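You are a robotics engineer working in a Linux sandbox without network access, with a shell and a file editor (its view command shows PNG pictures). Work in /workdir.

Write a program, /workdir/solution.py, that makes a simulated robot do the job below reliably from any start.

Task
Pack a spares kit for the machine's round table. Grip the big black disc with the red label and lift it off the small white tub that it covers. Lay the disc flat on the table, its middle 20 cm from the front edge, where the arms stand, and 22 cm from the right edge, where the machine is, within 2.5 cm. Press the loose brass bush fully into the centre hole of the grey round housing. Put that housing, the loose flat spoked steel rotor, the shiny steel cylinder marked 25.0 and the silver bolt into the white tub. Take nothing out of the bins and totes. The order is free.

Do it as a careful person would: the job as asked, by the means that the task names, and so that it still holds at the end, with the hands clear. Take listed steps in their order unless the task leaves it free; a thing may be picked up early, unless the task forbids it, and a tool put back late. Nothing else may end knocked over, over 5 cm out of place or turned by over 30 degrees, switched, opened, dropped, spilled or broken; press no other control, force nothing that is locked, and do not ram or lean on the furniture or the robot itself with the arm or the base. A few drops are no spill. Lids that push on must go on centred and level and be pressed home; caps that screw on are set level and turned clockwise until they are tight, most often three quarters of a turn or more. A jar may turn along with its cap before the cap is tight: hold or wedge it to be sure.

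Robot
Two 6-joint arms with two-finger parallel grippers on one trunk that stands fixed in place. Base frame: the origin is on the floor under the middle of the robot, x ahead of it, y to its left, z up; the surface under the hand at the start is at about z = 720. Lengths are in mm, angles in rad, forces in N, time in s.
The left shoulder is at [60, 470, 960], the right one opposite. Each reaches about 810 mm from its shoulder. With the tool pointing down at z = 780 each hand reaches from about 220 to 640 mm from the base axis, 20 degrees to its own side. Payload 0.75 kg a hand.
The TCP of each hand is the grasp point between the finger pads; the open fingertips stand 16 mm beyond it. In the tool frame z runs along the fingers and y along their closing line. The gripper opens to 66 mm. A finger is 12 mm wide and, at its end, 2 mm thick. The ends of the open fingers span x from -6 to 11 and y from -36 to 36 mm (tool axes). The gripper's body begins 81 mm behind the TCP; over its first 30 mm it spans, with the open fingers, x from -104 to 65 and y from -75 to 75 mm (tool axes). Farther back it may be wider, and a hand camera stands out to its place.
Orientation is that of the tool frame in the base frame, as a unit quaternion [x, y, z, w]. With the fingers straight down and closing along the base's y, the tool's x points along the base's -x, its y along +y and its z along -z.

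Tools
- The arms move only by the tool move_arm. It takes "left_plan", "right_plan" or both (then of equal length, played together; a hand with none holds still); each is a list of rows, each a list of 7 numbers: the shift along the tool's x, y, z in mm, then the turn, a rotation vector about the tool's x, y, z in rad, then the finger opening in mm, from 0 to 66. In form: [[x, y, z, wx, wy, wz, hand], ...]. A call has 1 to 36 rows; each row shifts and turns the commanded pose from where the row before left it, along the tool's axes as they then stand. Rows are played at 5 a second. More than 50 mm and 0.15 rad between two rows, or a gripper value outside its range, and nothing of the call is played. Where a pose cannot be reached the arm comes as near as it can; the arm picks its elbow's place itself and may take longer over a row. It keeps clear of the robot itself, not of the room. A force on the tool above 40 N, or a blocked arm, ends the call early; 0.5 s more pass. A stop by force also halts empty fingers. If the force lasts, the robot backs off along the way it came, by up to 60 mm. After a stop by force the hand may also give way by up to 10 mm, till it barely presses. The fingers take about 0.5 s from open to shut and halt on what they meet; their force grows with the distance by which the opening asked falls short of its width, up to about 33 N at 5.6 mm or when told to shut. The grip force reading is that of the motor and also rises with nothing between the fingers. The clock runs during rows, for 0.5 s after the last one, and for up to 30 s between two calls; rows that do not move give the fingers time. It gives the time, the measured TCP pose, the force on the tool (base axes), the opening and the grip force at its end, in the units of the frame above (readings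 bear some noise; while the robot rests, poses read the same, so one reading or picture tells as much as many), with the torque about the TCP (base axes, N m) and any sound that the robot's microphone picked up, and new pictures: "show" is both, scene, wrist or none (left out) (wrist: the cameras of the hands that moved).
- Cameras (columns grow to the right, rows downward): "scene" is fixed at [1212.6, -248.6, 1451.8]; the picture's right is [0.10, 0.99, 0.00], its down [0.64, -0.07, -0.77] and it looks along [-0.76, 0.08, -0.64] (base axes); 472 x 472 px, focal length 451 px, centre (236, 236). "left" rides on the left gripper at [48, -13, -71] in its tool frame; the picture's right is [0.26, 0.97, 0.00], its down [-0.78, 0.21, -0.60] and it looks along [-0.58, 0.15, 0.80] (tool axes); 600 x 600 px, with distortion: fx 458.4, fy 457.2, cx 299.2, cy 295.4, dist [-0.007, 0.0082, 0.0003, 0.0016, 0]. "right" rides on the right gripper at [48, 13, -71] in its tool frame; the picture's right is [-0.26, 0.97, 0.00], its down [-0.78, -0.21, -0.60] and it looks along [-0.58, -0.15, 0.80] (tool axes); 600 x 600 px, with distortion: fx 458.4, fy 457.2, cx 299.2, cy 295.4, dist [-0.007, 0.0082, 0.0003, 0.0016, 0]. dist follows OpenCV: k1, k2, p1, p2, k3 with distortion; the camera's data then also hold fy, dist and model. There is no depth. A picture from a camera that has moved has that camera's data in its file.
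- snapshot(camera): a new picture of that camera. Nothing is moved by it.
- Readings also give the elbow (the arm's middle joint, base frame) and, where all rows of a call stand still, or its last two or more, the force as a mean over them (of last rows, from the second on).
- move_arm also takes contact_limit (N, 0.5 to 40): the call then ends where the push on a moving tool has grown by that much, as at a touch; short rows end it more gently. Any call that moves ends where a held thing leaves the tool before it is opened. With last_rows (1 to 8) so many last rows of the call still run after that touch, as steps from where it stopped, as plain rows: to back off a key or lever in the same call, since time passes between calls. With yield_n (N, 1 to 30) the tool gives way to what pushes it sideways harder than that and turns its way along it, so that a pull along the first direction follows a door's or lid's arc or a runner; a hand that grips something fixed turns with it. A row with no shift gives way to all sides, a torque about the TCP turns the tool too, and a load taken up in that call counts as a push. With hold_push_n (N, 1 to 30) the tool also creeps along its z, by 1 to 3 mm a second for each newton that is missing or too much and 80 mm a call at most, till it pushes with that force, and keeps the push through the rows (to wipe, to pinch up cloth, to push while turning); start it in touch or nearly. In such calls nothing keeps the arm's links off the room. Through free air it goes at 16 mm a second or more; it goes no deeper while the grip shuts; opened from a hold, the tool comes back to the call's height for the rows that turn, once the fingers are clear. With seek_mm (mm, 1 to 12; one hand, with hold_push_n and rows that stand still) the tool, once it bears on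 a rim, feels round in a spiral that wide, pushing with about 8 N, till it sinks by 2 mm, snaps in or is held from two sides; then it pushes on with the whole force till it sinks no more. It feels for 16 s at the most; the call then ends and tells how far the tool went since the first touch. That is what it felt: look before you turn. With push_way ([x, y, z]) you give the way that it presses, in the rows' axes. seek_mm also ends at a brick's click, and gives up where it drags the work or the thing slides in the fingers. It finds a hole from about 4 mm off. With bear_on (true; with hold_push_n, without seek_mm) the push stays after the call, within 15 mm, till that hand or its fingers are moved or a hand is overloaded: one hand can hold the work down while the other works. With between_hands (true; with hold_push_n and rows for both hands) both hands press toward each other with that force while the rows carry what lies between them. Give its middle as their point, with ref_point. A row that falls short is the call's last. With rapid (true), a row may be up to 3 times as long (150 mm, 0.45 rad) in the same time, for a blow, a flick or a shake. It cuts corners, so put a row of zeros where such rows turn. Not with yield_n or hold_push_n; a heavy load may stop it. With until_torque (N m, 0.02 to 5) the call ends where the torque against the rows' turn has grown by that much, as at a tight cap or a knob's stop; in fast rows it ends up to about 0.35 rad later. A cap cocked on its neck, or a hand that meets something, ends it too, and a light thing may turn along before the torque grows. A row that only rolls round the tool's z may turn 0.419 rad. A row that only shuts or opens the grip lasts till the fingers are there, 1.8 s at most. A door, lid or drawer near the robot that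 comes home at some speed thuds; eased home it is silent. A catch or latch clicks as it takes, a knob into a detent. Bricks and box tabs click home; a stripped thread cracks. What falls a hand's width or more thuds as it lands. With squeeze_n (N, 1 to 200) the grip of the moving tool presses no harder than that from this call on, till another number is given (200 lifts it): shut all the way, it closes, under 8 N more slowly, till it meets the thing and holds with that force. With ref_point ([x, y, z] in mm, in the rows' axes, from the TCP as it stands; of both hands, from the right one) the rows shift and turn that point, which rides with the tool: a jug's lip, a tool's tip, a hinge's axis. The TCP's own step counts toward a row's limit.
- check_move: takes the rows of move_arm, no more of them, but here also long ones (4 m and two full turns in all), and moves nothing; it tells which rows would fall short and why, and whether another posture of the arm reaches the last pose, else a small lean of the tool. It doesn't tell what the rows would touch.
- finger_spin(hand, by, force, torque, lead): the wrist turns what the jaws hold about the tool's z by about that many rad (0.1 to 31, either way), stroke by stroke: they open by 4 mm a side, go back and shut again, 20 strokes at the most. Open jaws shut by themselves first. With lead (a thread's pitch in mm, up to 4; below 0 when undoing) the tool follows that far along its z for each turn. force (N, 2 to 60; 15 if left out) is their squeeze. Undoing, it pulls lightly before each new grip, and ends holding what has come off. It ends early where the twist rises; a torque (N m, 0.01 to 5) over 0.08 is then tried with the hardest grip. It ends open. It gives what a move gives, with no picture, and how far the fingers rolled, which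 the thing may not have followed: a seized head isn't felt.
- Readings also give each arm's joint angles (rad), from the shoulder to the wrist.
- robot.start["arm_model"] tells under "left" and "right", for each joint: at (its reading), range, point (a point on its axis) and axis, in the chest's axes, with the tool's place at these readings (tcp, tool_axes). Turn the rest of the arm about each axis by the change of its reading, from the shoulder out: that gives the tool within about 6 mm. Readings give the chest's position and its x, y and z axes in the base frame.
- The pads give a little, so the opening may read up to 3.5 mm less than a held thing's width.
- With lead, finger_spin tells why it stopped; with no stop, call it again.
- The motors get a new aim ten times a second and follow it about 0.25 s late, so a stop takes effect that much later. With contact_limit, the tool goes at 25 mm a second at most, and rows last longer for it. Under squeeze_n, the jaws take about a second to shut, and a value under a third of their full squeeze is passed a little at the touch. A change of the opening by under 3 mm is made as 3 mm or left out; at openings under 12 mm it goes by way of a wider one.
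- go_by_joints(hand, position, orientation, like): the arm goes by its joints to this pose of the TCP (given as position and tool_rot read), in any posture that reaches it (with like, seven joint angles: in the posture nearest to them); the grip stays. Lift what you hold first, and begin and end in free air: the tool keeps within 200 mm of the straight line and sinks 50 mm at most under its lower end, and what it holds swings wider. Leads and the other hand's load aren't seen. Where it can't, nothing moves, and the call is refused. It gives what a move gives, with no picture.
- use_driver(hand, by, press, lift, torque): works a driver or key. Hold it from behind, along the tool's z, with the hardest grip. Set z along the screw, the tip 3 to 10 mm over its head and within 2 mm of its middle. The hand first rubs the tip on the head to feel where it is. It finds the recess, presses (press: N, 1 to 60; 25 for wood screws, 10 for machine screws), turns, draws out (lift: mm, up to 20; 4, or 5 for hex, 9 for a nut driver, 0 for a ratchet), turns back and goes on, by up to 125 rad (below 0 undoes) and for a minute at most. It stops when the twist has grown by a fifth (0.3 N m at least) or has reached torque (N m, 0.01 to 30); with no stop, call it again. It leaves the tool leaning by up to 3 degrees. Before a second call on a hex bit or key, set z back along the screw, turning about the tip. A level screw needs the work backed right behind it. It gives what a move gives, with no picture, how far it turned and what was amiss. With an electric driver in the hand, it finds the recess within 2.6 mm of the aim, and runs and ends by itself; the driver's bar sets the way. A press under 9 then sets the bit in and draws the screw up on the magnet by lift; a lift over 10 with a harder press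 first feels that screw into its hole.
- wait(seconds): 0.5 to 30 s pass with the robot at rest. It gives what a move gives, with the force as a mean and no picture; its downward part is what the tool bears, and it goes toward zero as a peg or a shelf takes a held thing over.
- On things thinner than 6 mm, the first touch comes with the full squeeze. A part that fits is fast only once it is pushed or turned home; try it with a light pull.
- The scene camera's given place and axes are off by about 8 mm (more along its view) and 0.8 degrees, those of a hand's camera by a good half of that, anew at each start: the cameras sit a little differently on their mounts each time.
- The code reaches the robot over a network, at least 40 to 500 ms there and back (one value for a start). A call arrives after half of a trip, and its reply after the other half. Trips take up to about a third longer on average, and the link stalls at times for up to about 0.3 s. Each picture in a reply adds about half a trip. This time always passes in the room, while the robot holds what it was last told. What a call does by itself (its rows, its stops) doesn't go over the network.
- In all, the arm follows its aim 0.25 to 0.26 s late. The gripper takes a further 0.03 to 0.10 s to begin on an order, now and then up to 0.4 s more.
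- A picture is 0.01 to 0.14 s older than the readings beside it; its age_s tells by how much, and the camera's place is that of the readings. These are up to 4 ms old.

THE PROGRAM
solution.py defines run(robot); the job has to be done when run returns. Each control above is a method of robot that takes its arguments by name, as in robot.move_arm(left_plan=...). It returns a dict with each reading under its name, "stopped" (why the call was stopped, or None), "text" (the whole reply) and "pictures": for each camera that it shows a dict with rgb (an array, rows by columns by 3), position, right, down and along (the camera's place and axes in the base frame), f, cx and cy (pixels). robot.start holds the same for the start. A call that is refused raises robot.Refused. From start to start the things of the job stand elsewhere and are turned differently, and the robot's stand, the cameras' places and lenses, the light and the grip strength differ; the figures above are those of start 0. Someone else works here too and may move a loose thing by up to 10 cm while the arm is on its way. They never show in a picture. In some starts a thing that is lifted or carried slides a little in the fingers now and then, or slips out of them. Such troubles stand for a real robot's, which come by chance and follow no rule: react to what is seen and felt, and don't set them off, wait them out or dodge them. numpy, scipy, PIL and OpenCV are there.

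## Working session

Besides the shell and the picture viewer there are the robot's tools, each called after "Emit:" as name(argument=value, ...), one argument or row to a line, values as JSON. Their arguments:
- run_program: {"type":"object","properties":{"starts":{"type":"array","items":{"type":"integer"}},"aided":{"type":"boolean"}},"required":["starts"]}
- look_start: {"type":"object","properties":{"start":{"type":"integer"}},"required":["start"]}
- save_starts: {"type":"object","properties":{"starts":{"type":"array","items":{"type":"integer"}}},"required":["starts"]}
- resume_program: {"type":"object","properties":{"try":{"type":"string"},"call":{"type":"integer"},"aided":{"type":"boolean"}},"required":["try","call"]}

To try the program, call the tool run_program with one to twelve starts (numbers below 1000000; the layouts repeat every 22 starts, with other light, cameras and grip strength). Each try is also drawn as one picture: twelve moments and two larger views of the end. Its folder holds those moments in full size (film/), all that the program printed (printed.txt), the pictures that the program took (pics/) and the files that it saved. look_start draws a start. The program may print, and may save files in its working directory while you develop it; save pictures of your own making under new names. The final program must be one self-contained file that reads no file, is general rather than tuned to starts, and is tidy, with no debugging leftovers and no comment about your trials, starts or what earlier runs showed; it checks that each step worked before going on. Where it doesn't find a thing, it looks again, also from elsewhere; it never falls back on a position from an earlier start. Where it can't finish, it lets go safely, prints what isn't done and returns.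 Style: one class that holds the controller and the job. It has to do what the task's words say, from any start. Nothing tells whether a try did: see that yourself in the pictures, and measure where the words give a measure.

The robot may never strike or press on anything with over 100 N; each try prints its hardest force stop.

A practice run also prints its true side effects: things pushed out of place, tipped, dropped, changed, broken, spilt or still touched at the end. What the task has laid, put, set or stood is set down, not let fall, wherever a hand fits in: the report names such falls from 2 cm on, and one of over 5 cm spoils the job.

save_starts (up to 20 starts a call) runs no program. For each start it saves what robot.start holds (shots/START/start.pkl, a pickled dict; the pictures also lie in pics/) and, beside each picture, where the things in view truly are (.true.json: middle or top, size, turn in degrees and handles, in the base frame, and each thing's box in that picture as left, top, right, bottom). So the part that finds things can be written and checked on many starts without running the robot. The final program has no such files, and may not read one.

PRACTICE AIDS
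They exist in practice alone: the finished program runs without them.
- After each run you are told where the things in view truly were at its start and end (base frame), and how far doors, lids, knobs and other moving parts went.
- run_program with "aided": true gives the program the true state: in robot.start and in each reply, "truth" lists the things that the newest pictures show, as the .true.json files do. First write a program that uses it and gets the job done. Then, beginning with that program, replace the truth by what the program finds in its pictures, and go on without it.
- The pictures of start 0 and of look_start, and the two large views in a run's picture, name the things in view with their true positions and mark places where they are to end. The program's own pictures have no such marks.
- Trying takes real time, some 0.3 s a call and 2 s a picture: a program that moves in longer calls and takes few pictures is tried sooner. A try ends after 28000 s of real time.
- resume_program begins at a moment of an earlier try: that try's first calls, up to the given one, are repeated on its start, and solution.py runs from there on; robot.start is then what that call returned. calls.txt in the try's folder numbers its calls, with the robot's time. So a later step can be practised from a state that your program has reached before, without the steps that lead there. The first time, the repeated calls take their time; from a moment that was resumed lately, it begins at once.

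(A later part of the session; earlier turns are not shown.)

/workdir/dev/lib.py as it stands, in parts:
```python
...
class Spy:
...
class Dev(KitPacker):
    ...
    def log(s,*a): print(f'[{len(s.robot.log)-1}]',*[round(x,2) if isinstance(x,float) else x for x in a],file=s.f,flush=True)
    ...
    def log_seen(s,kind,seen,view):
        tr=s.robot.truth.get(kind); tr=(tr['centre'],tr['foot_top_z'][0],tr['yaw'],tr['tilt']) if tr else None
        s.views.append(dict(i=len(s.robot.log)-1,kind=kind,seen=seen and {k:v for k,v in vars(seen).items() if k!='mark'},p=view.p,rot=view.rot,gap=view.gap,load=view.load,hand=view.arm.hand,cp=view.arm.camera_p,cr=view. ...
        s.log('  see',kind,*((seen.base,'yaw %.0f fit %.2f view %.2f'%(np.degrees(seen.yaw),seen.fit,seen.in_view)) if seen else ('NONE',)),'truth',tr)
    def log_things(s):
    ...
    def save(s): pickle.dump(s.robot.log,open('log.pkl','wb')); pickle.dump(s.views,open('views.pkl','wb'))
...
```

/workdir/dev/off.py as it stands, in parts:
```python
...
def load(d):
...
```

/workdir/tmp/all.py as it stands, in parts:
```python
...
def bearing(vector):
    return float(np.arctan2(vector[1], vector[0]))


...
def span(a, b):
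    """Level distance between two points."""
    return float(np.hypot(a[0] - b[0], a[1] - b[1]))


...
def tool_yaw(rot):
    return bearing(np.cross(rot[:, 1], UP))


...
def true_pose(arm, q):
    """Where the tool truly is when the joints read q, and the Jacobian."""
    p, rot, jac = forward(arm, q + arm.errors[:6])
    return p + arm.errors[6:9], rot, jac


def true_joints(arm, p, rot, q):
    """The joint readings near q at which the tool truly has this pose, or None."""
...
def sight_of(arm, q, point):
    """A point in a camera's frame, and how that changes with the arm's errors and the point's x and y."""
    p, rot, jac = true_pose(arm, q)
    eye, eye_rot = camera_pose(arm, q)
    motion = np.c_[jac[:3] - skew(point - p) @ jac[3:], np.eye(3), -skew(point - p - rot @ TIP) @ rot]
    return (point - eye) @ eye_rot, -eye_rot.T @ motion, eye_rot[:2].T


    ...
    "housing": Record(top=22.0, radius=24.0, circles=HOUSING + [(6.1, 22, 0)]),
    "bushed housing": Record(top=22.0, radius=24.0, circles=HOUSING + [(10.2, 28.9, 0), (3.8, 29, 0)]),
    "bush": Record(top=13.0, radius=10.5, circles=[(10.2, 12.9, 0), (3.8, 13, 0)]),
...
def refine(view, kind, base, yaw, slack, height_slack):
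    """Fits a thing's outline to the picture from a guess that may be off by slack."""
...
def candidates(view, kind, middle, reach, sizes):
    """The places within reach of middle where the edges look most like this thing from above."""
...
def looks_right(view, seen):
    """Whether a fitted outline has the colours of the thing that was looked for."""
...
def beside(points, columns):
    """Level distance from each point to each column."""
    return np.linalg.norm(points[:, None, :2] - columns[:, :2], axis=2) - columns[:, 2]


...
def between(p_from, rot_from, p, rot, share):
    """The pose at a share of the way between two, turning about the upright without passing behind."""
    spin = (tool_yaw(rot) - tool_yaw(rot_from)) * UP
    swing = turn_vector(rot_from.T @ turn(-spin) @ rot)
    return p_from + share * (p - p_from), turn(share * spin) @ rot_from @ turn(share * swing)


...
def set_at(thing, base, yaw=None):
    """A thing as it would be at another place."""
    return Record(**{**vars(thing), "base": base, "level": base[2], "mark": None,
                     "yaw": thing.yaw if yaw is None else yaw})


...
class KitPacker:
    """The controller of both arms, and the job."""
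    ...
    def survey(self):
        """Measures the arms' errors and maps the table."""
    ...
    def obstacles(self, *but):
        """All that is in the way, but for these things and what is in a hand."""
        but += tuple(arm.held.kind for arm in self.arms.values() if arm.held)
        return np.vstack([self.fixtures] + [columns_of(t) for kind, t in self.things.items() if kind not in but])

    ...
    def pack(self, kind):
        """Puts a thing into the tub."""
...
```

Emit:
run_program(
  starts=[305,300,301,302,303,304,306,307,308],
  aided=true,
)

```text
start 305: the program ran to its end; ended at 843 s after 302 calls; force stops 0; side effects: bolt was dropped, not set down; bolt was let fall 7 cm into its place; picture: runs/045_start305/film.png
truly, at the start (base frame, mm): disc middle [536.0, 0.0, 773.0], turned -90.0 degrees; stores table top [420.0, -50.0, 720.0], turned -90.0 degrees; tall housing middle [307.0, 126.0, 735.0], turned -161.0 degrees; rotor middle [466.0, 322.0, 726.0], turned -1.0 degrees; weighing tub middle [536.0, 0.0, 750.0], turned -90.0 degrees; setting master middle [478.0, 194.0, 732.0], turned 92.0 degrees; bolt middle [403.0, -136.0, 729.0], turned 58.0 degrees; brass bush middle [426.0, 160.0, 726.0], turned -90.0 degrees; parts scale tare button middle [390.0, 425.0, 739.0], slid to -0.0 (shut 0.0, open 2.0)
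truly, at the end (base frame, mm): disc middle [419.0, -276.0, 748.0], turned -121.0 degrees; stores table top [420.0, -50.0, 720.0], turned -90.0 degrees; tall housing middle [526.0, 25.0, 739.0], turned 165.0 degrees; rotor middle [535.0, -14.0, 755.0], turned 39.0 degrees; weighing tub middle [531.0, 1.0, 750.0], turned -86.0 degrees; parts scale tare button middle [390.0, 425.0, 739.0], slid to -0.0 (shut 0.0, open 2.0); parts scale middle [476.0, 480.0, 729.0], turned -90.0 degrees
truly, parts that move: parts scale tare button slides from 0 (shut) to 2 (open) mm: -0 at the start, -0 to -0 on the way, -0 at the end
Setback: the right arm was stopped in row 18 (right hand): the held thing left the tool; the commanded pose is now the measured one
Setback: the held thing left the tool
Setback: the bolt is nowhere to be seen
Setback: no hand gets at the bolt
Setback: the bolt is nowhere to be seen
Setback: the disc lies off its place
Not done: packing the bolt

start 300: the program ran to its end; ended at 135 s after 46 calls; force stops 0; side effects: none; picture: runs/045_start300/film.png
truly, at the start (base frame, mm): disc middle [494.0, 0.0, 773.0], turned -90.0 degrees; stores table top [320.0, -50.0, 720.0], turned -90.0 degrees; tall housing middle [272.0, 138.0, 735.0], turned -44.0 degrees; rotor middle [354.0, 278.0, 726.0], turned 41.0 degrees; weighing tub middle [494.0, 0.0, 750.0], turned -90.0 degrees; setting master middle [483.0, 218.0, 732.0], turned -142.0 degrees; bolt middle [273.0, 0.0, 729.0], turned 126.0 degrees; parts scale middle [434.0, 480.0, 729.0], turned -90.0 degrees; brass bush middle [384.0, 160.0, 726.0], turned -90.0 degrees; machine cleaner bottle trigger middle [800.0, 439.0, 900.0], turned to -0.0 degrees (shut 0.0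, open 20.0); brass bush middle [745.0, 245.0, 743.0], turned -90.0 degrees; finished housing middle [745.0, 245.0, 737.0], turned -90.0 degrees; machine cleaner bottle middle [800.0, 408.0, 832.0], turned -90.0 degrees; tote middle [785.0, 175.0, 815.0], turned -90.0 degrees; brass bush middle [745.0, 175.0, 743.0], turned -40.0 degrees; finished housing middle [745.0, 175.0, 737.0], turned -40.0 degrees
truly, at the end (base frame, mm): disc middle [488.0, 2.0, 773.0], turned -89.0 degrees; stores table top [320.0, -50.0, 720.0], turned -90.0 degrees; tall housing middle [272.0, 138.0, 735.0], turned -44.0 degrees; rotor middle [354.0, 278.0, 726.0], turned 41.0 degrees; weighing tub middle [488.0, 2.0, 750.0], turned -89.0 degrees; setting master middle [483.0, 218.0, 732.0], turned -142.0 degrees; bolt middle [273.0, 0.0, 729.0], turned 126.0 degrees; parts scale tare button middle [348.0, 425.0, 739.0], slid to -0.0 (shut 0.0, open 2.0); brass bush middle [384.0, 160.0, 726.0], turned -90.0 degrees; parts scale middle [434.0, 480.0, 729.0], turned -90.0 degrees; ink pad middle [440.0, 690.0, 728.0], turned -90.0 degrees; batch card middle [220.0, 740.0, 720.0], turned -90.0 degrees
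truly, parts that move: machine cleaner bottle trigger turns from 0 (shut) to 20 (open) degrees: -0 at the start, -0 to -0 on the way, -0 at the end; parts scale tare button slides from 0 (shut) to 2 (open) mm: -0 at the start, -0 to -0 on the way, -0 at the end
the disc is not between the fingers

start 301: the program ran to its end; ended at 130 s after 45 calls; force stops 0; side effects: weigh tub was pushed out of place; disc doesn't lie flat; disc was let fall 3 cm into its place; picture: runs/045_start301/film.png
truly, at the start (base frame, mm): disc middle [521.0, -50.0, 773.0], turned -90.0 degrees; stores table top [370.0, -100.0, 720.0], turned -90.0 degrees; tall housing middle [294.0, 66.0, 735.0], turned -10.0 degrees; rotor middle [390.0, 250.0, 726.0], turned -50.0 degrees; weighing tub middle [521.0, -50.0, 750.0], turned -90.0 degrees; setting master middle [543.0, 226.0, 732.0], turned -140.0 degrees; bolt middle [362.0, -172.0, 729.0], turned -120.0 degrees; brass bush middle [411.0, 110.0, 726.0], turned -90.0 degrees; parts scale tare button middle [375.0, 375.0, 739.0], slid to -0.0 (shut 0.0, open 2.0); parts scale middle [461.0, 430.0, 729.0], turned -90.0 degrees
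truly, at the end (base frame, mm): disc middle [471.0, -84.0, 782.0], turned -99.0 degrees; stores table top [370.0, -100.0, 720.0], turned -90.0 degrees; tall housing middle [294.0, 66.0, 735.0], turned -10.0 degrees; rotor middle [390.0, 250.0, 726.0], turned -50.0 degrees; weighing tub middle [461.0, -50.0, 750.0], turned -75.0 degrees; setting master middle [543.0, 226.0, 732.0], turned -140.0 degrees; bolt middle [362.0, -172.0, 729.0], turned -120.0 degrees; parts scale tare button middle [375.0, 375.0, 739.0], slid to -0.0 (shut 0.0, open 2.0); parts scale middle [461.0, 430.0, 729.0], turned -90.0 degrees; brass bush middle [411.0, 110.0, 726.0], turned -90.0 degrees; ink pad middle [490.0, 640.0, 728.0], turned -90.0 degrees; batch card middle [270.0, 690.0, 720.0], turned -90.0 degrees
truly, parts that move: parts scale tare button slides from 0 (shut) to 2 (open) mm: -0 at the start, -0 to -0 on the way, -0 at the end
the held thing left the tool

start 302: the program ran to its end; ended at 121 s after 45 calls; force stops 0; side effects: weigh tub was pushed out of place; disc was dropped, not set down; disc was let fall 5 cm into its place; picture: runs/045_start302/film.png
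truly, at the start (base frame, mm): disc middle [478.0, -50.0, 773.0], turned -90.0 degrees; stores table top [520.0, -100.0, 720.0], turned -90.0 degrees; tall housing middle [348.0, 28.0, 735.0], turned 3.0 degrees; rotor middle [400.0, 282.0, 726.0], turned -13.0 degrees; weighing tub middle [478.0, -50.0, 750.0], turned -90.0 degrees; setting master middle [537.0, 151.0, 732.0], turned -132.0 degrees; bolt middle [336.0, -190.0, 729.0], turned -88.0 degrees; brass bush middle [368.0, 110.0, 726.0], turned -90.0 degrees; parts scale tare button middle [332.0, 375.0, 739.0], slid to -0.0 (shut 0.0, open 2.0)
truly, at the end (base frame, mm): disc middle [466.0, -173.0, 748.0], turned -6.0 degrees; stores table top [520.0, -100.0, 720.0], turned -90.0 degrees; tall housing middle [348.0, 28.0, 735.0], turned 3.0 degrees; rotor middle [399.0, 287.0, 726.0], turned -20.0 degrees; weighing tub middle [421.0, 187.0, 750.0], turned -93.0 degrees; setting master middle [537.0, 151.0, 732.0], turned -132.0 degrees; bolt middle [336.0, -190.0, 729.0], turned -88.0 degrees; parts scale tare button middle [332.0, 375.0, 739.0], slid to -0.0 (shut 0.0, open 2.0); parts scale middle [418.0, 430.0, 729.0], turned -90.0 degrees; brass bush middle [368.0, 110.0, 726.0], turned -90.0 degrees; batch card middle [420.0, 690.0, 720.0], turned -90.0 degrees
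truly, parts that move: parts scale tare button slides from 0 (shut) to 2 (open) mm: -0 at the start, -0 to -0 on the way, -0 at the end
the held thing left the tool

start 303: the program ran to its end; ended at 135 s after 45 calls; force stops 0; side effects: weigh tub was pushed out of place; disc doesn't lie flat; disc was let fall 3 cm into its place; picture: runs/045_start303/film.png
truly, at the start (base frame, mm): disc middle [521.0, 0.0, 773.0], turned -90.0 degrees; stores table top [320.0, -50.0, 720.0], turned -90.0 degrees; tall housing middle [260.0, 100.0, 735.0], turned 147.0 degrees; rotor middle [402.0, 344.0, 726.0], turned 144.0 degrees; weighing tub middle [521.0, 0.0, 750.0], turned -90.0 degrees; setting master middle [489.0, 295.0, 732.0], turned -71.0 degrees; bolt middle [269.0, 3.0, 729.0], turned -136.0 degrees; brass bush middle [411.0, 160.0, 726.0], turned -90.0 degrees; parts scale tare button middle [375.0, 425.0, 739.0], slid to -0.0 (shut 0.0, open 2.0); parts scale middle [461.0, 480.0, 729.0], turned -90.0 degrees
truly, at the end (base frame, mm): disc middle [390.0, -166.0, 778.0], turned -70.0 degrees; stores table top [320.0, -50.0, 720.0], turned -90.0 degrees; tall housing middle [260.0, 100.0, 735.0], turned 147.0 degrees; rotor middle [402.0, 344.0, 726.0], turned 144.0 degrees; weighing tub middle [464.0, -50.0, 750.0], turned -91.0 degrees; setting master middle [489.0, 295.0, 732.0], turned -71.0 degrees; bolt middle [269.0, 3.0, 729.0], turned -136.0 degrees; parts scale tare button middle [375.0, 425.0, 739.0], slid to -0.0 (shut 0.0, open 2.0); parts scale middle [461.0, 480.0, 729.0], turned -90.0 degrees; brass bush middle [411.0, 160.0, 726.0], turned -90.0 degrees; ink pad middle [440.0, 690.0, 728.0], turned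 -90.0 degrees
truly, parts that move: parts scale tare button slides from 0 (shut) to 2 (open) mm: -0 at the start, -0 to -0 on the way, -0 at the end
the held thing left the tool

start 304: the program ran to its end; ended at 108 s after 40 calls; force stops 0; side effects: tall housing/cap tipped; picture: runs/045_start304/film.png
truly, at the start (base frame, mm): disc middle [440.0, -74.0, 773.0], turned -90.0 degrees; tall housing middle [271.0, 45.0, 735.0], turned 178.0 degrees; rotor middle [277.0, 163.0, 726.0], turned -58.0 degrees; weighing tub middle [440.0, -74.0, 750.0], turned -90.0 degrees; setting master middle [606.0, 95.0, 732.0], turned 27.0 degrees; bolt middle [243.0, -250.0, 729.0], turned -151.0 degrees; brass bush middle [330.0, 86.0, 726.0], turned -90.0 degrees; parts scale tare button middle [294.0, 351.0, 739.0], slid to -0.0 (shut 0.0, open 2.0); parts scale middle [380.0, 406.0, 729.0], turned -90.0 degrees
truly, at the end (base frame, mm): disc middle [440.0, -74.0, 773.0], turned -90.0 degrees; tall housing middle [271.0, 45.0, 735.0], turned 178.0 degrees; rotor middle [277.0, 163.0, 726.0], turned -58.0 degrees; weighing tub middle [440.0, -74.0, 750.0], turned -90.0 degrees; setting master middle [606.0, 95.0, 732.0], turned 27.0 degrees; bolt middle [243.0, -250.0, 729.0], turned -151.0 degrees; brass bush middle [333.0, 84.0, 728.0], turned -101.0 degrees; parts scale tare button middle [294.0, 351.0, 739.0], slid to -0.0 (shut 0.0, open 2.0); parts scale middle [380.0, 406.0, 729.0], turned -90.0 degrees
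truly, parts that move: parts scale tare button slides from 0 (shut) to 2 (open) mm: -0 at the start, -0 to -0 on the way, -0 at the end
the held thing left the tool

start 306: the program ran to its end; ended at 110 s after 39 calls; force stops 0; side effects: tall housing/cap tipped; picture: runs/045_start306/film.png
truly, at the start (base frame, mm): disc middle [440.0, -15.0, 773.0], turned -90.0 degrees; stores table top [420.0, -100.0, 720.0], turned -90.0 degrees; tall housing middle [257.0, 21.0, 735.0], turned 23.0 degrees; rotor middle [277.0, 267.0, 726.0], turned -173.0 degrees; weighing tub middle [440.0, -15.0, 750.0], turned -90.0 degrees; setting master middle [530.0, 232.0, 732.0], turned -153.0 degrees; bolt middle [245.0, -164.0, 729.0], turned -26.0 degrees; brass bush middle [330.0, 145.0, 726.0], turned -90.0 degrees; parts scale tare button middle [294.0, 410.0, 739.0], slid to -0.0 (shut 0.0, open 2.0)
truly, at the end (base frame, mm): disc middle [440.0, -15.0, 773.0], turned -90.0 degrees; tall housing middle [257.0, 21.0, 735.0], turned 23.0 degrees; rotor middle [277.0, 267.0, 726.0], turned -173.0 degrees; weighing tub middle [440.0, -15.0, 750.0], turned -90.0 degrees; setting master middle [530.0, 232.0, 732.0], turned -153.0 degrees; bolt middle [245.0, -164.0, 729.0], turned -26.0 degrees; brass bush middle [285.0, 115.0, 726.0], turned 79.0 degrees; parts scale tare button middle [294.0, 410.0, 739.0], slid to -0.0 (shut 0.0, open 2.0); parts scale middle [380.0, 465.0, 729.0], turned -90.0 degrees
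truly, parts that move: parts scale tare button slides from 0 (shut) to 2 (open) mm: -0 at the start, -0 to -0 on the way, -0 at the end
the held thing left the tool

start 307: the program ran to its end; ended at 110 s after 39 calls; force stops 0; side effects: none; picture: runs/045_start307/film.png
truly, at the start (base frame, mm): disc middle [617.0, -100.0, 773.0], turned -90.0 degrees; stores table top [420.0, -150.0, 720.0], turned -90.0 degrees; tall housing middle [437.0, 17.0, 735.0], turned 41.0 degrees; rotor middle [594.0, 234.0, 726.0], turned 148.0 degrees; weighing tub middle [617.0, -100.0, 750.0], turned -90.0 degrees; setting master middle [594.0, 46.0, 732.0], turned -75.0 degrees; bolt middle [557.0, -239.0, 729.0], turned 43.0 degrees; brass bush middle [507.0, 60.0, 726.0], turned -90.0 degrees; parts scale tare button middle [471.0, 325.0, 739.0], slid to -0.0 (shut 0.0, open 2.0)
truly, at the end (base frame, mm): disc middle [617.0, -100.0, 773.0], turned -90.0 degrees; stores table top [420.0, -150.0, 720.0], turned -90.0 degrees; tall housing middle [437.0, 17.0, 735.0], turned 41.0 degrees; rotor middle [594.0, 234.0, 726.0], turned 148.0 degrees; weighing tub middle [617.0, -100.0, 750.0], turned -90.0 degrees; setting master middle [594.0, 46.0, 732.0], turned -75.0 degrees; bolt middle [557.0, -239.0, 729.0], turned 43.0 degrees; brass bush middle [473.0, 100.0, 726.0], turned -88.0 degrees; parts scale tare button middle [471.0, 325.0, 739.0], slid to -0.0 (shut 0.0, open 2.0); parts scale middle [557.0, 380.0, 729.0], turned -90.0 degrees; brass bush middle [845.0, 145.0, 743.0], turned -90.0 degrees; brass bush middle [845.0, 75.0, 743.0], turned -40.0 degrees; finished housing middle [845.0, 145.0, 737.0], turned -90.0 degrees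; finished housing middle [845.0, 75.0, 737.0], turned -40.0 degrees
truly, parts that move: parts scale tare button slides from 0 (shut) to 2 (open) mm: -0 at the start, -0 to -0 on the way, -0 at the end
the held thing left the tool

start 308: the program ran to its end; ended at 130 s after 43 calls; force stops 0; side effects: none; picture: runs/045_start308/film.png
truly, at the start (base frame, mm): disc middle [540.0, -162.0, 773.0], turned -90.0 degrees; tall housing middle [369.0, -25.0, 735.0], turned -38.0 degrees; rotor middle [528.0, 176.0, 726.0], turned -57.0 degrees; weighing tub middle [540.0, -162.0, 750.0], turned -90.0 degrees; setting master middle [475.0, 62.0, 732.0], turned -155.0 degrees; bolt middle [365.0, -327.0, 729.0], turned 2.0 degrees; brass bush middle [430.0, -2.0, 726.0], turned -90.0 degrees; parts scale tare button middle [394.0, 263.0, 739.0], slid to -0.0 (shut 0.0, open 2.0); parts scale middle [480.0, 318.0, 729.0], turned -90.0 degrees
truly, at the end (base frame, mm): disc middle [540.0, -162.0, 773.0], turned -90.0 degrees; tall housing middle [369.0, -25.0, 735.0], turned -38.0 degrees; rotor middle [528.0, 176.0, 726.0], turned -57.0 degrees; weighing tub middle [540.0, -162.0, 750.0], turned -90.0 degrees; setting master middle [475.0, 62.0, 732.0], turned -155.0 degrees; bolt middle [365.0, -327.0, 729.0], turned 2.0 degrees; brass bush middle [416.0, -9.0, 726.0], turned -89.0 degrees; parts scale tare button middle [394.0, 263.0, 739.0], slid to -0.0 (shut 0.0, open 2.0); parts scale middle [480.0, 318.0, 729.0], turned -90.0 degrees; batch card middle [420.0, 640.0, 720.0], turned -90.0 degrees; ink pad middle [640.0, 590.0, 728.0], turned -90.0 degrees
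truly, parts that move: parts scale tare button slides from 0 (shut) to 2 (open) mm: -0 at the start, -0 to -0 on the way, -0 at the end
the held thing left the tool
```

```bash
cd /workdir && grep -v "  ->" runs/045_start305/out.txt | grep -B3 -A9 "SETBACK the right arm\|DROP" | cut -c1-170; echo; grep -v "  ->" runs/045_start300/out.txt | sed -n '/grip disc/,$p' | cut -c1-170 | head -12; for s in 304 306 307 308; do grep "DROP\|see bush NONE" runs/045_start$s/out.txt | cut -c1-120; done
```

```text
[29]   mv r t 107.2 to [538.  -8. 811.] err [ 1.1 -1.6  0.3] D 541 F [-6.3, -5.0, -2.9] gap 46.1  
[32]   mv r t 117.9 to [399. -13. 811.] err [ 2.5 -0.6 -0.1] D 450 F [5.6, 8.4, -0.1] gap 21.9 disc 
[33]   mv r t 120.5 to [399. -13. 825.] err [-0.8 -0.  -6.3] D 450 F [-3.7, -7.4, -8.5] gap 21.9 disc 
[35] SETBACK the right arm was stopped in row 18 (right hand): the held thing left the tool; the commanded pose is now the measured one
[38]   mv r t 132.5 to [ 416. -174.  877.] err [0.2 0.1 0.3] D 357 F [0.9, 0.5, -2.8] gap 12.1  
[40]   mv r t 140.1 to [ 382. -174.  952.] err [-1.1 -0.5 -1.1] D 520 F [-0.7, -0.5, -1.8] gap 65.6  
[41]   see disc [ 408.2 -174.1  719.7] yaw 0 fit 0.93 view 0.87 truth ([405.0, -170.0, 748.0], 720.0, -117.0, 0)
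[41] grip disc right lean 0.0 yaw 40.35 cost 0.0 draw [0. 0. 0.] []
[43]   mv r t 145.8 to [ 411. -172.  854.] err [ 2.7 -0.3  1.9] D 470 F [5.8, 3.8, 1.2] gap 45.6  
[44]   see disc [ 408.7 -173.9  719.9] yaw 0 fit 0.97 view 0.46 truth ([405.0, -170.0, 748.0], 720.0, -117.0, 0)
[45]   mv r t 149.1 to [ 411. -172.  819.] err [1.9 2.1 2.7] D 466 F [-0.8, -0.6, -1.2] gap 45.6  
[46]   mv r t 151.3 to [ 411. -172.  804.] err [-0.   0.1 -0.3] D 463 F [10.7, 8.5, -1.7] gap 45.6  
[47]   mv r t 153.8 to [ 411. -172.  784.] err [-0.6 -0.2  0.7] D 461 F [1.8, 3.1, -2.5] gap 45.6  
--
[104]   mv r t 293.5 to [ 403. -146.  760.] err [-1.7 -1.6 -0.4] D 437 F [-4.1, -4.3, -3.5] gap 28.1  
[105]   mv r t 296.1 to [ 405. -143.  740.] err [ 0.9 -0.   1. ] D 443 F [-3.0, -3.0, -1.7] gap 28.1  
[108]   mv r t 301.9 to [ 406. -143.  755.] err [ 0.2  0.4 -0.2] D 443 F [0.7, 0.8, -2.9] gap 8.3 bolt 
[108] DROP bolt [400.1 -42.7 785.6]
[112] SETBACK the held thing left the tool
[115]   mv r t 317.2 to [403. -45. 820.] err [0.1 0.2 0.3] D 525 F [-6.5, -7.0, -2.0] gap 12.1  
[117]   mv r t 324.4 to [333. -63. 948.] err [1.1 2.9 3.8] D 518 F [-0.2, -1.0, 0.0] gap 65.6  
[118]   see tub [405.4  -9.  719.2] yaw -0 fit 1.00 view 1.00 truth ([399.0, -6.0, 750.0], 720.0, -90.0, 0)
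[118] in tub bolt None None
[119]   mv r t 328.3 to [341. -81. 903.] err [-0.8  1.6 -1.8] D 510 F [2.2, 5.2, -0.6] gap 65.6  
[120]   see bolt NONE truth ([371.0, -20.0, 731.0], 717.0, -68.0, 60)
[121]   mv r t 333.1 to [ 374. -133.  948.] err [0.3 1.3 2.4] D 506 F [-3.9, -4.5, -2.4] gap 65.6  
[122]   see bolt NONE truth ([371.0, -20.0, 731.0], 717.0, -68.0, 60)

[22] grip disc right lean 32.0 yaw 46.79 cost 7.13 draw [-54.8 -58.3   0. ] []
[24]   mv l t 85.3 to [ 300.  420. 1000.] err [-1.  -0.1  1.5] D 343 F [0.4, 0.1, -0.3] gap 66.1  
[25]   mv r t 91.2 to [471. -32. 870.] err [1.3 1.  1.4] D 503 F [8.1, 9.1, -0.1] gap 45.8  
[26]   see disc NONE truth ([494.0, 0.0, 773.0], 745.0, -90.0, 0)
[28]   mv r t 96.4 to [397. -77. 948.] err [-0.9  0.6  1.6] D 502 F [-2.3, -2.5, -2.1] gap 66.1  
[29]   see disc NONE truth ([494.0, 0.0, 773.0], 745.0, -90.0, 0)
[30]   mv r t 100.5 to [ 462. -159.  985.] err [ 0.1 -1.   3.4] D 525 F [-12.0, -8.4, -6.7] gap 66.1  
[31]   see disc [495.6   1.8 745.4] yaw 0 fit 0.58 view 1.00 truth ([494.0, 0.0, 773.0], 745.0, -90.0, 0)
[33]   mv r t 106.7 to [483. -20. 844.] err [ 0.2 -1.9 -2.4] D 513 F [1.6, 1.1, -1.2] gap 45.8  
[34]   mv r t 108.8 to [488. -14. 831.] err [ 0.6 -0.5 -0.3] D 521 F [9.7, 10.7, -0.7] gap 45.8  
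[35]   mv r t 111.2 to [497.  -5. 811.] err [0.7 1.  2.4] D 533 F [1.5, 1.9, -0.8] gap 45.8  
[36]   mv r t 113.2 to [497.  -5. 811.] err [0.8 0.6 2.3] D 532 F [0.3, 0.2, -2.1] gap 45.8  
[32] DROP bush [331.1  88.7 746.3]
[40]   see bush NONE truth ([333.0, 84.0, 728.0], 713.0, -101.0, 47)
[31] DROP bush [289.7  82.6 743.5]
[39]   see bush NONE truth ([285.0, 115.0, 726.0], 720.0, 79.0, 180)
[31] DROP bush [480.9 105.7 747.7]
[39]   see bush NONE truth ([473.0, 100.0, 726.0], 720.0, -88.0, 0)
[35] DROP bush [407.7   3.9 759.7]
[43]   see bush NONE truth ([416.0, -9.0, 726.0], 720.0, -89.0, 0)
```

```bash
cd /workdir && ls runs/045_start300/pics/*.png | tail -7 | xargs -n1 basename | tr '\n' ' '; python3 - <<'EOF'
from PIL import Image
import glob,pickle
f=sorted(glob.glob('runs/045_start300/pics/*right.png'))
W=Image.new('RGB',(1500,1000))
fs=f[-6:-3]+['runs/043_start300/pics/036_right.png','runs/043_start300/pics/056_right.png',sorted(glob.glob('runs/045_start303/pics/*right.png'))[-3]]
for i,m in enumerate(fs): W.paste(Image.open(m).resize((500,500)),((i%3)*500,(i//3)*500))
W.save('tmp/v300.png')
L=pickle.load(open('runs/045_start300/log.pkl','rb'))
for i in range(35,40):
    n,k,r=L[i]; print(i,n,r['t'],r.get('right_position'),r.get('right_finger_gap'),r.get('right_contact_force'))
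EOF
grep "mount\|\]     " runs/045_start300/out.txt | grep -v "\->" | cut -c1-150
```

```text
030_left.png 036_right.png 040_right.png 042_right.png 057_right.png 059_right.png 062_right.png 35 move_arm 111.2 [488.5, 10.3, 824.3] 45.8 [1.5, 1.9, -0.8]
36 move_arm 113.2 [488.6, 9.9, 824.2] 45.8 [0.3, 0.2, -2.1]
37 move_arm 114.8 [488.9, 9.2, 825.0] 0.0 [-5.5, -5.9, -1.9]
38 move_arm 116.0 [488.9, 9.2, 825.1] 0.0 [-4.2, -5.1, -0.7]
39 move_arm 117.8 [489.0, 10.0, 825.6] 65.8 [6.9, 9.3, 0.2]
[13] mount right namespace(shift=array([-1.3, -1.2,  3.9]), merit=np.float64(0.7333333333333333))
[22] mount left namespace(shift=array([-2.3,  1.1, -3.2]), merit=np.float64(0.7))
[22]     disc [499.5  -2.  745. ] truth err [ 5.5 -2. ]
[22]     housing [278.8 137.6 720. ] truth err [ 6.8 -0.4]
[22]     bush [391. 159. 720.] truth err [ 7. -1.]
[22]     cylinder [491.2 216.  720. ] truth err [ 8.2 -2. ]
[22]     rotor [362.  277.2 720. ] truth err [ 8.  -0.8]
[22]     bolt [276.3   2.4 720. ] truth err [3.3 2.4]
[22]     left [-0.1  0.7 -0.5  0.5 -1.4  1.1] [-0.4  0.4  5.9] [ 0.1 -0.1 -0. ]
[22]     right [-0.8  0.6  0.5 -0.5  0.3  0.4] [ 0.4 -0.4 -0.3] [0. 0. 0.]
```

View /workdir/tmp/v300.png

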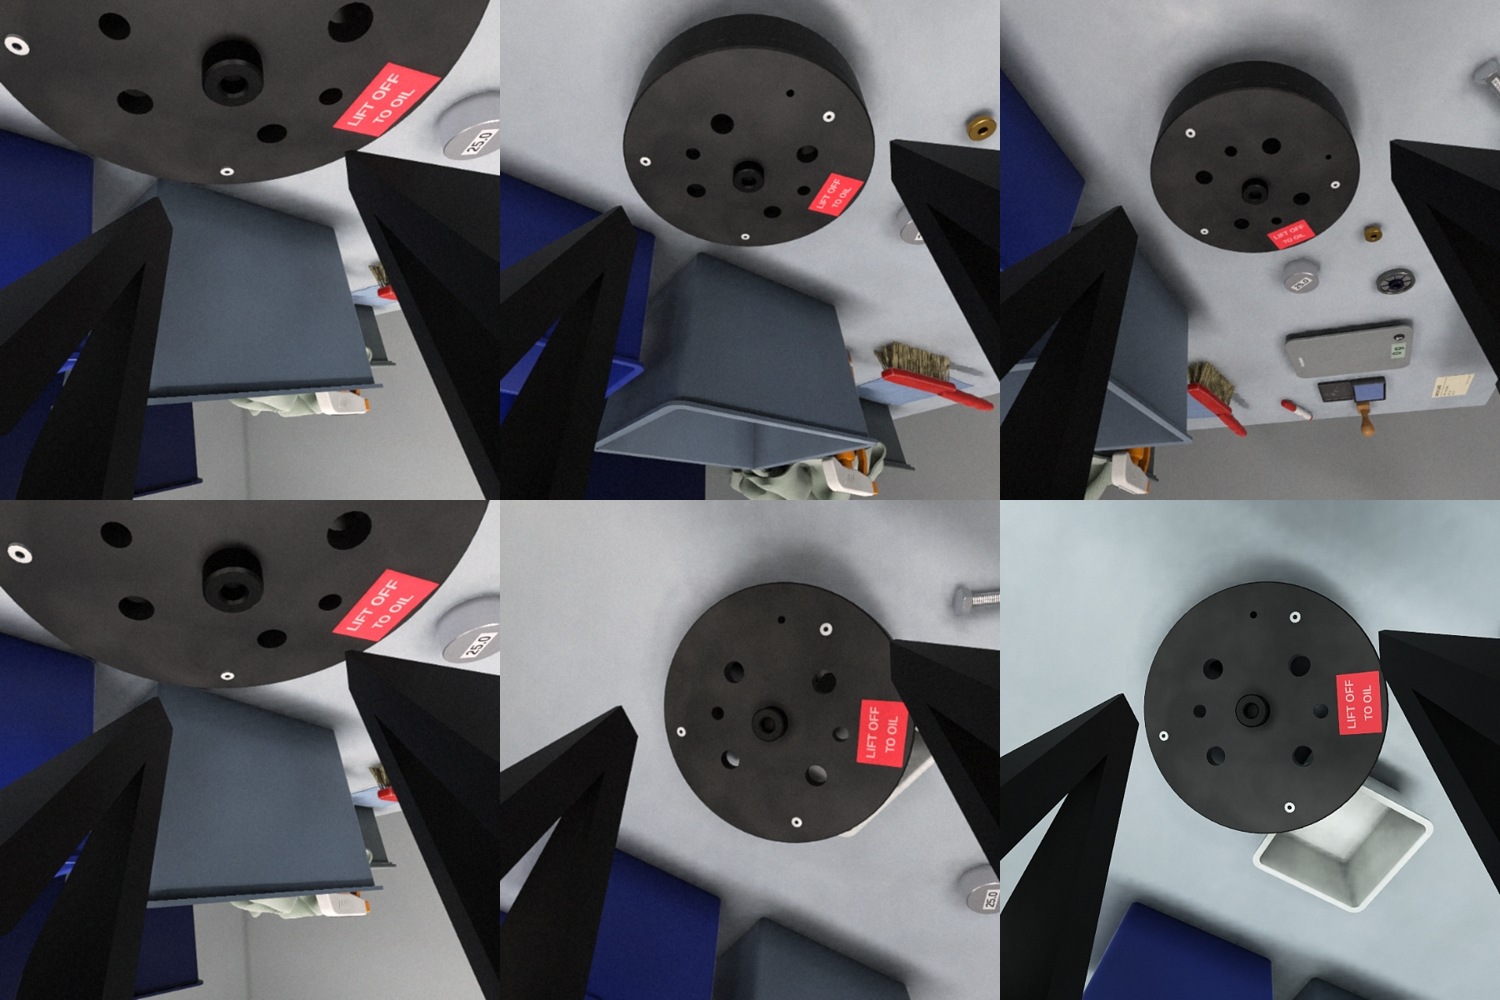

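```bash
cd /workdir && cat > tmp/rep.py <<'EOF'
import sys; sys.path.insert(0,'/workdir/dev')
from lib import *
import io,os
class Rep:
    class Refused(Exception): pass
    def __init__(s,d):
        s.L=pickle.load(open(f'/workdir/runs/{d}/log.pkl','rb')); s.start=s.L[0][2]; s.i=0
    def __getattr__(s,name):
        def f(**kw):
            s.i+=1; n,k,r=s.L[s.i]; assert n==name,(s.i,n,name); return r
        return f
def fresh(d,cls=Dev):
    R=Rep(d); J=cls.__new__(cls); J.f=io.StringIO(); J.views=[]; KitPacker.__init__(J,Spy(R)); return J
EOF
cat > tmp/t70.py <<'EOF'
from rep import *
J=fresh(sys.argv[1])
c0=J.calibrate
def cal(rough=False):
    print('before',rough,[ (s.arm.hand[0],list(s.sightings)) for s in J.shots]); c0(rough)
    for h,a in J.arms.items(): print(h,np.degrees(a.errors[:6]),a.errors[6:9],np.degrees(a.errors[9:]))
    for s in J.shots:
        print(s.arm.hand[0],{k:(x.sight-sight_of(s.arm,s.q,np.r_[x.mark.xy,x.height])[0]).round(1) for k,x in s.sightings.items()})
J.calibrate=cal
J.survey()
EOF
cd tmp && python3 t70.py 045_start300
```

```text
before True [('r', []), ('r', []), ('r', ['cylinder']), ('r', []), ('r', []), ('l', ['disc', 'housing', 'bush', 'rotor']), ('l', ['bush', 'cylinder', 'rotor']), ('l', ['disc', 'bush', 'cylinder', 'rotor']), ('l', ['housing', 'cylinder', 'rotor'])]
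left [-0.2  0.3 -0.4  0.7 -1.1  0.9] [-0.3  0.4  1.1] [-0.1 -0.3 -0. ]
right [-0.7  0.6  0.5 -0.4  0.3  0.4] [ 0.3 -0.4 -0.3] [0. 0. 0.]
r {}
r {}
r {'cylinder': array([-0. , -0. , -0.1])}
r {}
r {}
l {'disc': array([0. , 1.3, 7.6]), 'housing': array([ 0.3,  0.8, -2.4]), 'bush': array([ 6.5, -5.6, 26.2]), 'rotor': array([ 2.6, -1.8,  3.2])}
l {'bush': array([ 0.2, -4.1, 13.1]), 'cylinder': array([0.1, 0.4, 2.4]), 'rotor': array([ 0.9, -0.5,  2.5])}
l {'disc': array([-0.6,  3.2,  9.6]), 'bush': array([-2.6, -1.9, 11.5]), 'cylinder': array([ 0.8, -1.9,  8.2]), 'rotor': array([-1.7, -3.9,  6.5])}
l {'housing': array([-2.3, -1.4,  2.5]), 'cylinder': array([-5.2,  1.8, 13.1]), 'rotor': array([-2.5, -1.4,  9.7])}
before False [('r', []), ('r', []), ('r', ['cylinder']), ('r', []), ('r', []), ('l', ['disc', 'housing', 'bush', 'rotor']), ('l', ['bush', 'cylinder', 'rotor']), ('l', ['disc', 'bush', 'cylinder', 'rotor']), ('l', ['housing', 'cylinder', 'rotor'])]
left [-0.1  0.7 -0.5  0.5 -1.4  1.1] [-0.4  0.4  5.9] [ 0.1 -0.1 -0. ]
right [-0.8  0.6  0.5 -0.5  0.3  0.4] [ 0.4 -0.4 -0.3] [0. 0. 0.]
r {}
r {}
r {'cylinder': array([-0.1, -0.1, -0.2])}
r {}
r {}
l {'disc': array([ 0.7, -0.4,  3.5]), 'housing': array([ 0.6,  0.5, -3.2]), 'bush': array([ 2.6, -2.3,  7.1]), 'rotor': array([ 1.4, -1. ,  0.1])}
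l {'bush': array([-0.4, -1.9,  6.6]), 'cylinder': array([-0.7,  0.6, -0.8]), 'rotor': array([-0.5,  0.4,  0.7])}
l {'disc': array([-0.1,  0.9,  2.6]), 'bush': array([-0.2, -0.4,  1.9]), 'cylinder': array([ 0.3, -0.8,  3.6]), 'rotor': array([-0.6, -1.8,  3.3])}
l {'housing': array([-0.8,  0.5, -0.1]), 'cylinder': array([-2.8,  1.5,  6.3]), 'rotor': array([-0. ,  0.8, -5.5])}
```

```bash
cd /workdir && python3 - <<'EOF'
from PIL import Image
import glob
f=sorted(glob.glob('runs/045_start300/pics/*right.png'))[1:6]
W=Image.new('RGB',(1200,800))
for i,m in enumerate(f): W.paste(Image.open(m).resize((400,400)),((i%3)*400,(i//3)*400))
W.save('tmp/v300.png')
EOF
cat > tmp/t71.py <<'EOF'
from rep import *
J=fresh(sys.argv[1]); V=[]
def gather(kind,views,rough):
    V.extend(views); raise StopIteration
J.gather=gather
try: J.survey()
except StopIteration: pass
tr=J.robot.truth
for i,v in enumerate(V[:5]):
    for kind in ('disc','housing','cylinder','rotor'):
        level=TABLE+25*(kind=='disc'); out=[]
        for base,yaw in candidates(v,kind,np.r_[450,0,level],400,(0.9,0.95,1,1.05,1.1)):
            s=refine(v,kind,base,yaw,6 if kind=='disc' else 2.5,20)
            if span(s.base,tr[kind]['centre'])<90: out.append(s)
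        if out:
            s=max(out,key=lambda s:s.fit); print(i,kind,s.base-np.r_[tr[kind]['centre'][:2],level],'fit %.2f view %.2f'%(s.fit,s.in_view),looks_right(v,s))
EOF
cd tmp; python3 t71.py 045_start300
```

```text
1 disc [ 15.5   6.5 -31.7] fit 0.47 view 0.36 False
2 disc [-6.8 12.1 -3.7] fit 0.52 view 1.00 False
2 cylinder [-4.6  9.4 19.8] fit 0.92 view 1.00 True
3 disc [ 2.4 12.7 12.5] fit 0.54 view 1.00 False
3 housing [ 2.  24.5  4. ] fit 0.41 view 0.91 False
3 cylinder [ -1.9 -26.9  -0. ] fit 0.56 view 1.00 False
3 rotor [ 28.  -58.9  -0.5] fit 0.37 view 0.51 False
```

View /workdir/tmp/v300.png

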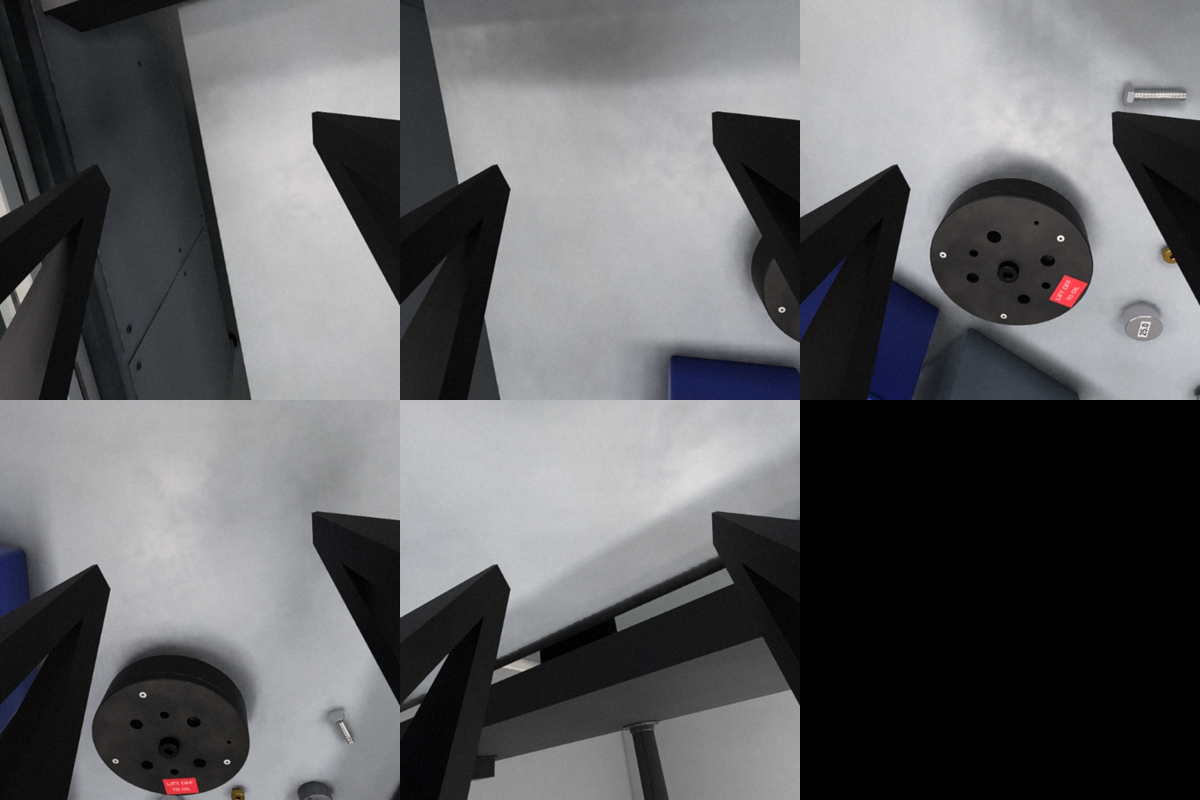

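```bash
cd /workdir && cat > tmp/t72.py <<'EOF'
# offline: do planned packing moves turn out playable?
from rep import *
import copy
d=sys.argv[1]
if not os.path.exists(f'state_{d}.pkl'):
    J=fresh(d); J.survey(); st={k:v for k,v in vars(J).items() if k not in('robot','f','views','reply','shots')}; pickle.dump(st,open(f'state_{d}.pkl','wb'))
class Ideal(KitPacker):
    def log(s,*a): pass
    def log_move(s,arm,goal,q,way): arm.q=q; arm.p,arm.rot,_=true_pose(arm,q)
    def play(s,arm,c): arm.gap=arm.opening or s.w
    def take_view(s,arm): return None
    def spot(s,*a): return True
    def confirm(s,*a): return True
    def find(s,*a): return None
    def lies_in_tub(s,kind,let_go_there=False): s.packed[kind]=s.things.pop(kind); return True
    def shut_on(s,arm,thing,lean): s.w=GRIPS[thing.kind].width-1; super().shut_on(arm,thing,lean)
    def move(s,arm,*goals,**k):
        try: super().move(arm,*goals,**{**k,'free':False})
        except Setback:
            q=arm.q; st=(arm.p,arm.rot)
            for g in goals:
                for sh in np.linspace(0,1,30):
                    p,rot=between(*st,*g,sh); qn=true_joints(arm,p,rot,q)
                    if qn is None:
                        print('   fail',arm.hand,'goal',goals.index(g) if len(goals)==1 else [i for i,x in enumerate(goals) if x is g],len(goals),'share %.2f'%sh,p.round(),'yaw %.0f lean %.0f'%(np.degrees(tool_yaw(rot)),np.degrees(np.arccos(-rot[2,2]))),'D %.0f'%np.linalg.norm(p-200*rot[:,2]-arm.shoulder),'q',q.round(2).tolist(),arm.held and arm.held.kind); raise
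                    q=qn
                st=g
            raise
rng=np.random.default_rng(int(sys.argv[2])); bad=0
for t in range(int(sys.argv[3])):
    J=Ideal.__new__(Ideal); vars(J).update(pickle.load(open(f'state_{d}.pkl','rb'))); J.uncovered=True
    for a in J.arms.values(): a.errors[:6]=rng.normal(0,0.035,6); a.p,a.rot,_=true_pose(a,a.q)
    tub=np.array([rng.uniform(380,480),rng.uniform(-120,60),TABLE]); sh=min((a.shoulder for a in J.arms.values()),key=lambda s:span(s,tub))
    J.things['tub']=Record(kind='tub',base=tub,level=TABLE,yaw=bearing(tub-sh)+rng.uniform(-0.8,0.8),mark=None)
    J.things['disc']=set_at(J.things['disc'],J.goal); J.things.pop('bush'); J.things['bushed housing']=Record(**{**vars(J.things.pop('housing')),'kind':'bushed housing'})
    for k in LAYOUT:
        while True:
            b=np.array([rng.uniform(260,620),rng.uniform(-250,330),TABLE])
            if beside(b[None],J.obstacles(k)).min()>55: break
        J.things[k]=set_at(J.things[k],b,rng.uniform(-3,3))
    for k in LAYOUT:
        try: J.pack(k)
        except Setback as e: print(t,k,e,'tub',J.things['tub'].base.round(),round(np.degrees(J.things['tub'].yaw)),J.things[k].base.round()); bad+=1; break
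print('bad',bad); print({h:a.limits.round(2).tolist() for h,a in J.arms.items()})
EOF
cd tmp; python3 t72.py 045_start305 0 1 >/dev/null; (timeout 550 python3 t72.py 045_start305 1 40 > o1.txt & timeout 550 python3 t72.py 045_start305 2 40 > o2.txt; wait); cat o1.txt o2.txt | cut -c1-200
```

```text
4 rotor no hand gets at the rotor tub [411. -16. 720.] 95 [607. -17. 720.]
18 bushed housing no hand gets at the bushed housing tub [400. -69. 720.] 60 [619.  26. 720.]
24 bushed housing no hand gets at the bushed housing tub [450. -97. 720.] 60 [570. -35. 720.]
25 bolt no hand gets at the bolt tub [449. -59. 720.] 86 [570. -73. 720.]
26 bolt no hand gets at the bolt tub [381.  -5. 720.] 31 [ 604. -137.  720.]
30 bushed housing no hand gets at the bushed housing tub [465. -58. 720.] 22 [614. -26. 720.]
   fail left goal [3] 4 share 1.00 [394. -32. 814.] yaw 57 lean 8 D 595 q [1.01, 1.09, 0.58, 0.13, 1.39, 1.96] bolt
32 bolt the left arm can't reach that far tub [403. -18. 720.] 57 [394. 185. 720.]
37 bolt no hand gets at the bolt tub [391. -35. 720.] 15 [563.  22. 720.]
bad 8
{'left': [[-3.05, -1.82, 0.03, -3.05, -1.83, -3.05], [3.05, 1.22, 3.11, 3.05, 2.2, 3.05]], 'right': [[-3.05, -1.82, 0.03, -3.05, -1.83, -3.05], [3.05, 1.22, 3.11, 3.05, 2.2, 3.05]]}
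2 cylinder no hand gets at the cylinder tub [420.  90. 720.] -92 [613.   9. 720.]
3 bolt no hand gets at the bolt tub [447.  43. 720.] -14 [612. 106. 720.]
10 rotor no hand gets at the rotor tub [390.  60. 720.] 5 [590. -18. 720.]
11 bolt no hand gets at the bolt tub [ 382. -111.  720.] 62 [577.   4. 720.]
18 bolt no hand gets at the bolt tub [434. -63. 720.] 19 [615. 109. 720.]
23 rotor no hand gets at the rotor tub [430. -36. 720.] 48 [594.  -1. 720.]
24 cylinder no hand gets at the cylinder tub [426. -42. 720.] 61 [578. -16. 720.]
31 bolt no hand gets at the bolt tub [436.  36. 720.] -73 [590. -61. 720.]
32 rotor no hand gets at the rotor tub [427. -68. 720.] 52 [575.  -3. 720.]
33 bolt no hand gets at the bolt tub [394. -51. 720.] 14 [588.  21. 720.]
bad 10
{'left': [[-3.05, -1.82, 0.03, -3.05, -1.83, -3.05], [3.05, 1.22, 3.11, 3.05, 2.2, 3.05]], 'right': [[-3.05, -1.82, 0.03, -3.05, -1.83, -3.05], [3.05, 1.22, 3.11, 3.05, 2.2, 3.05]]}
```

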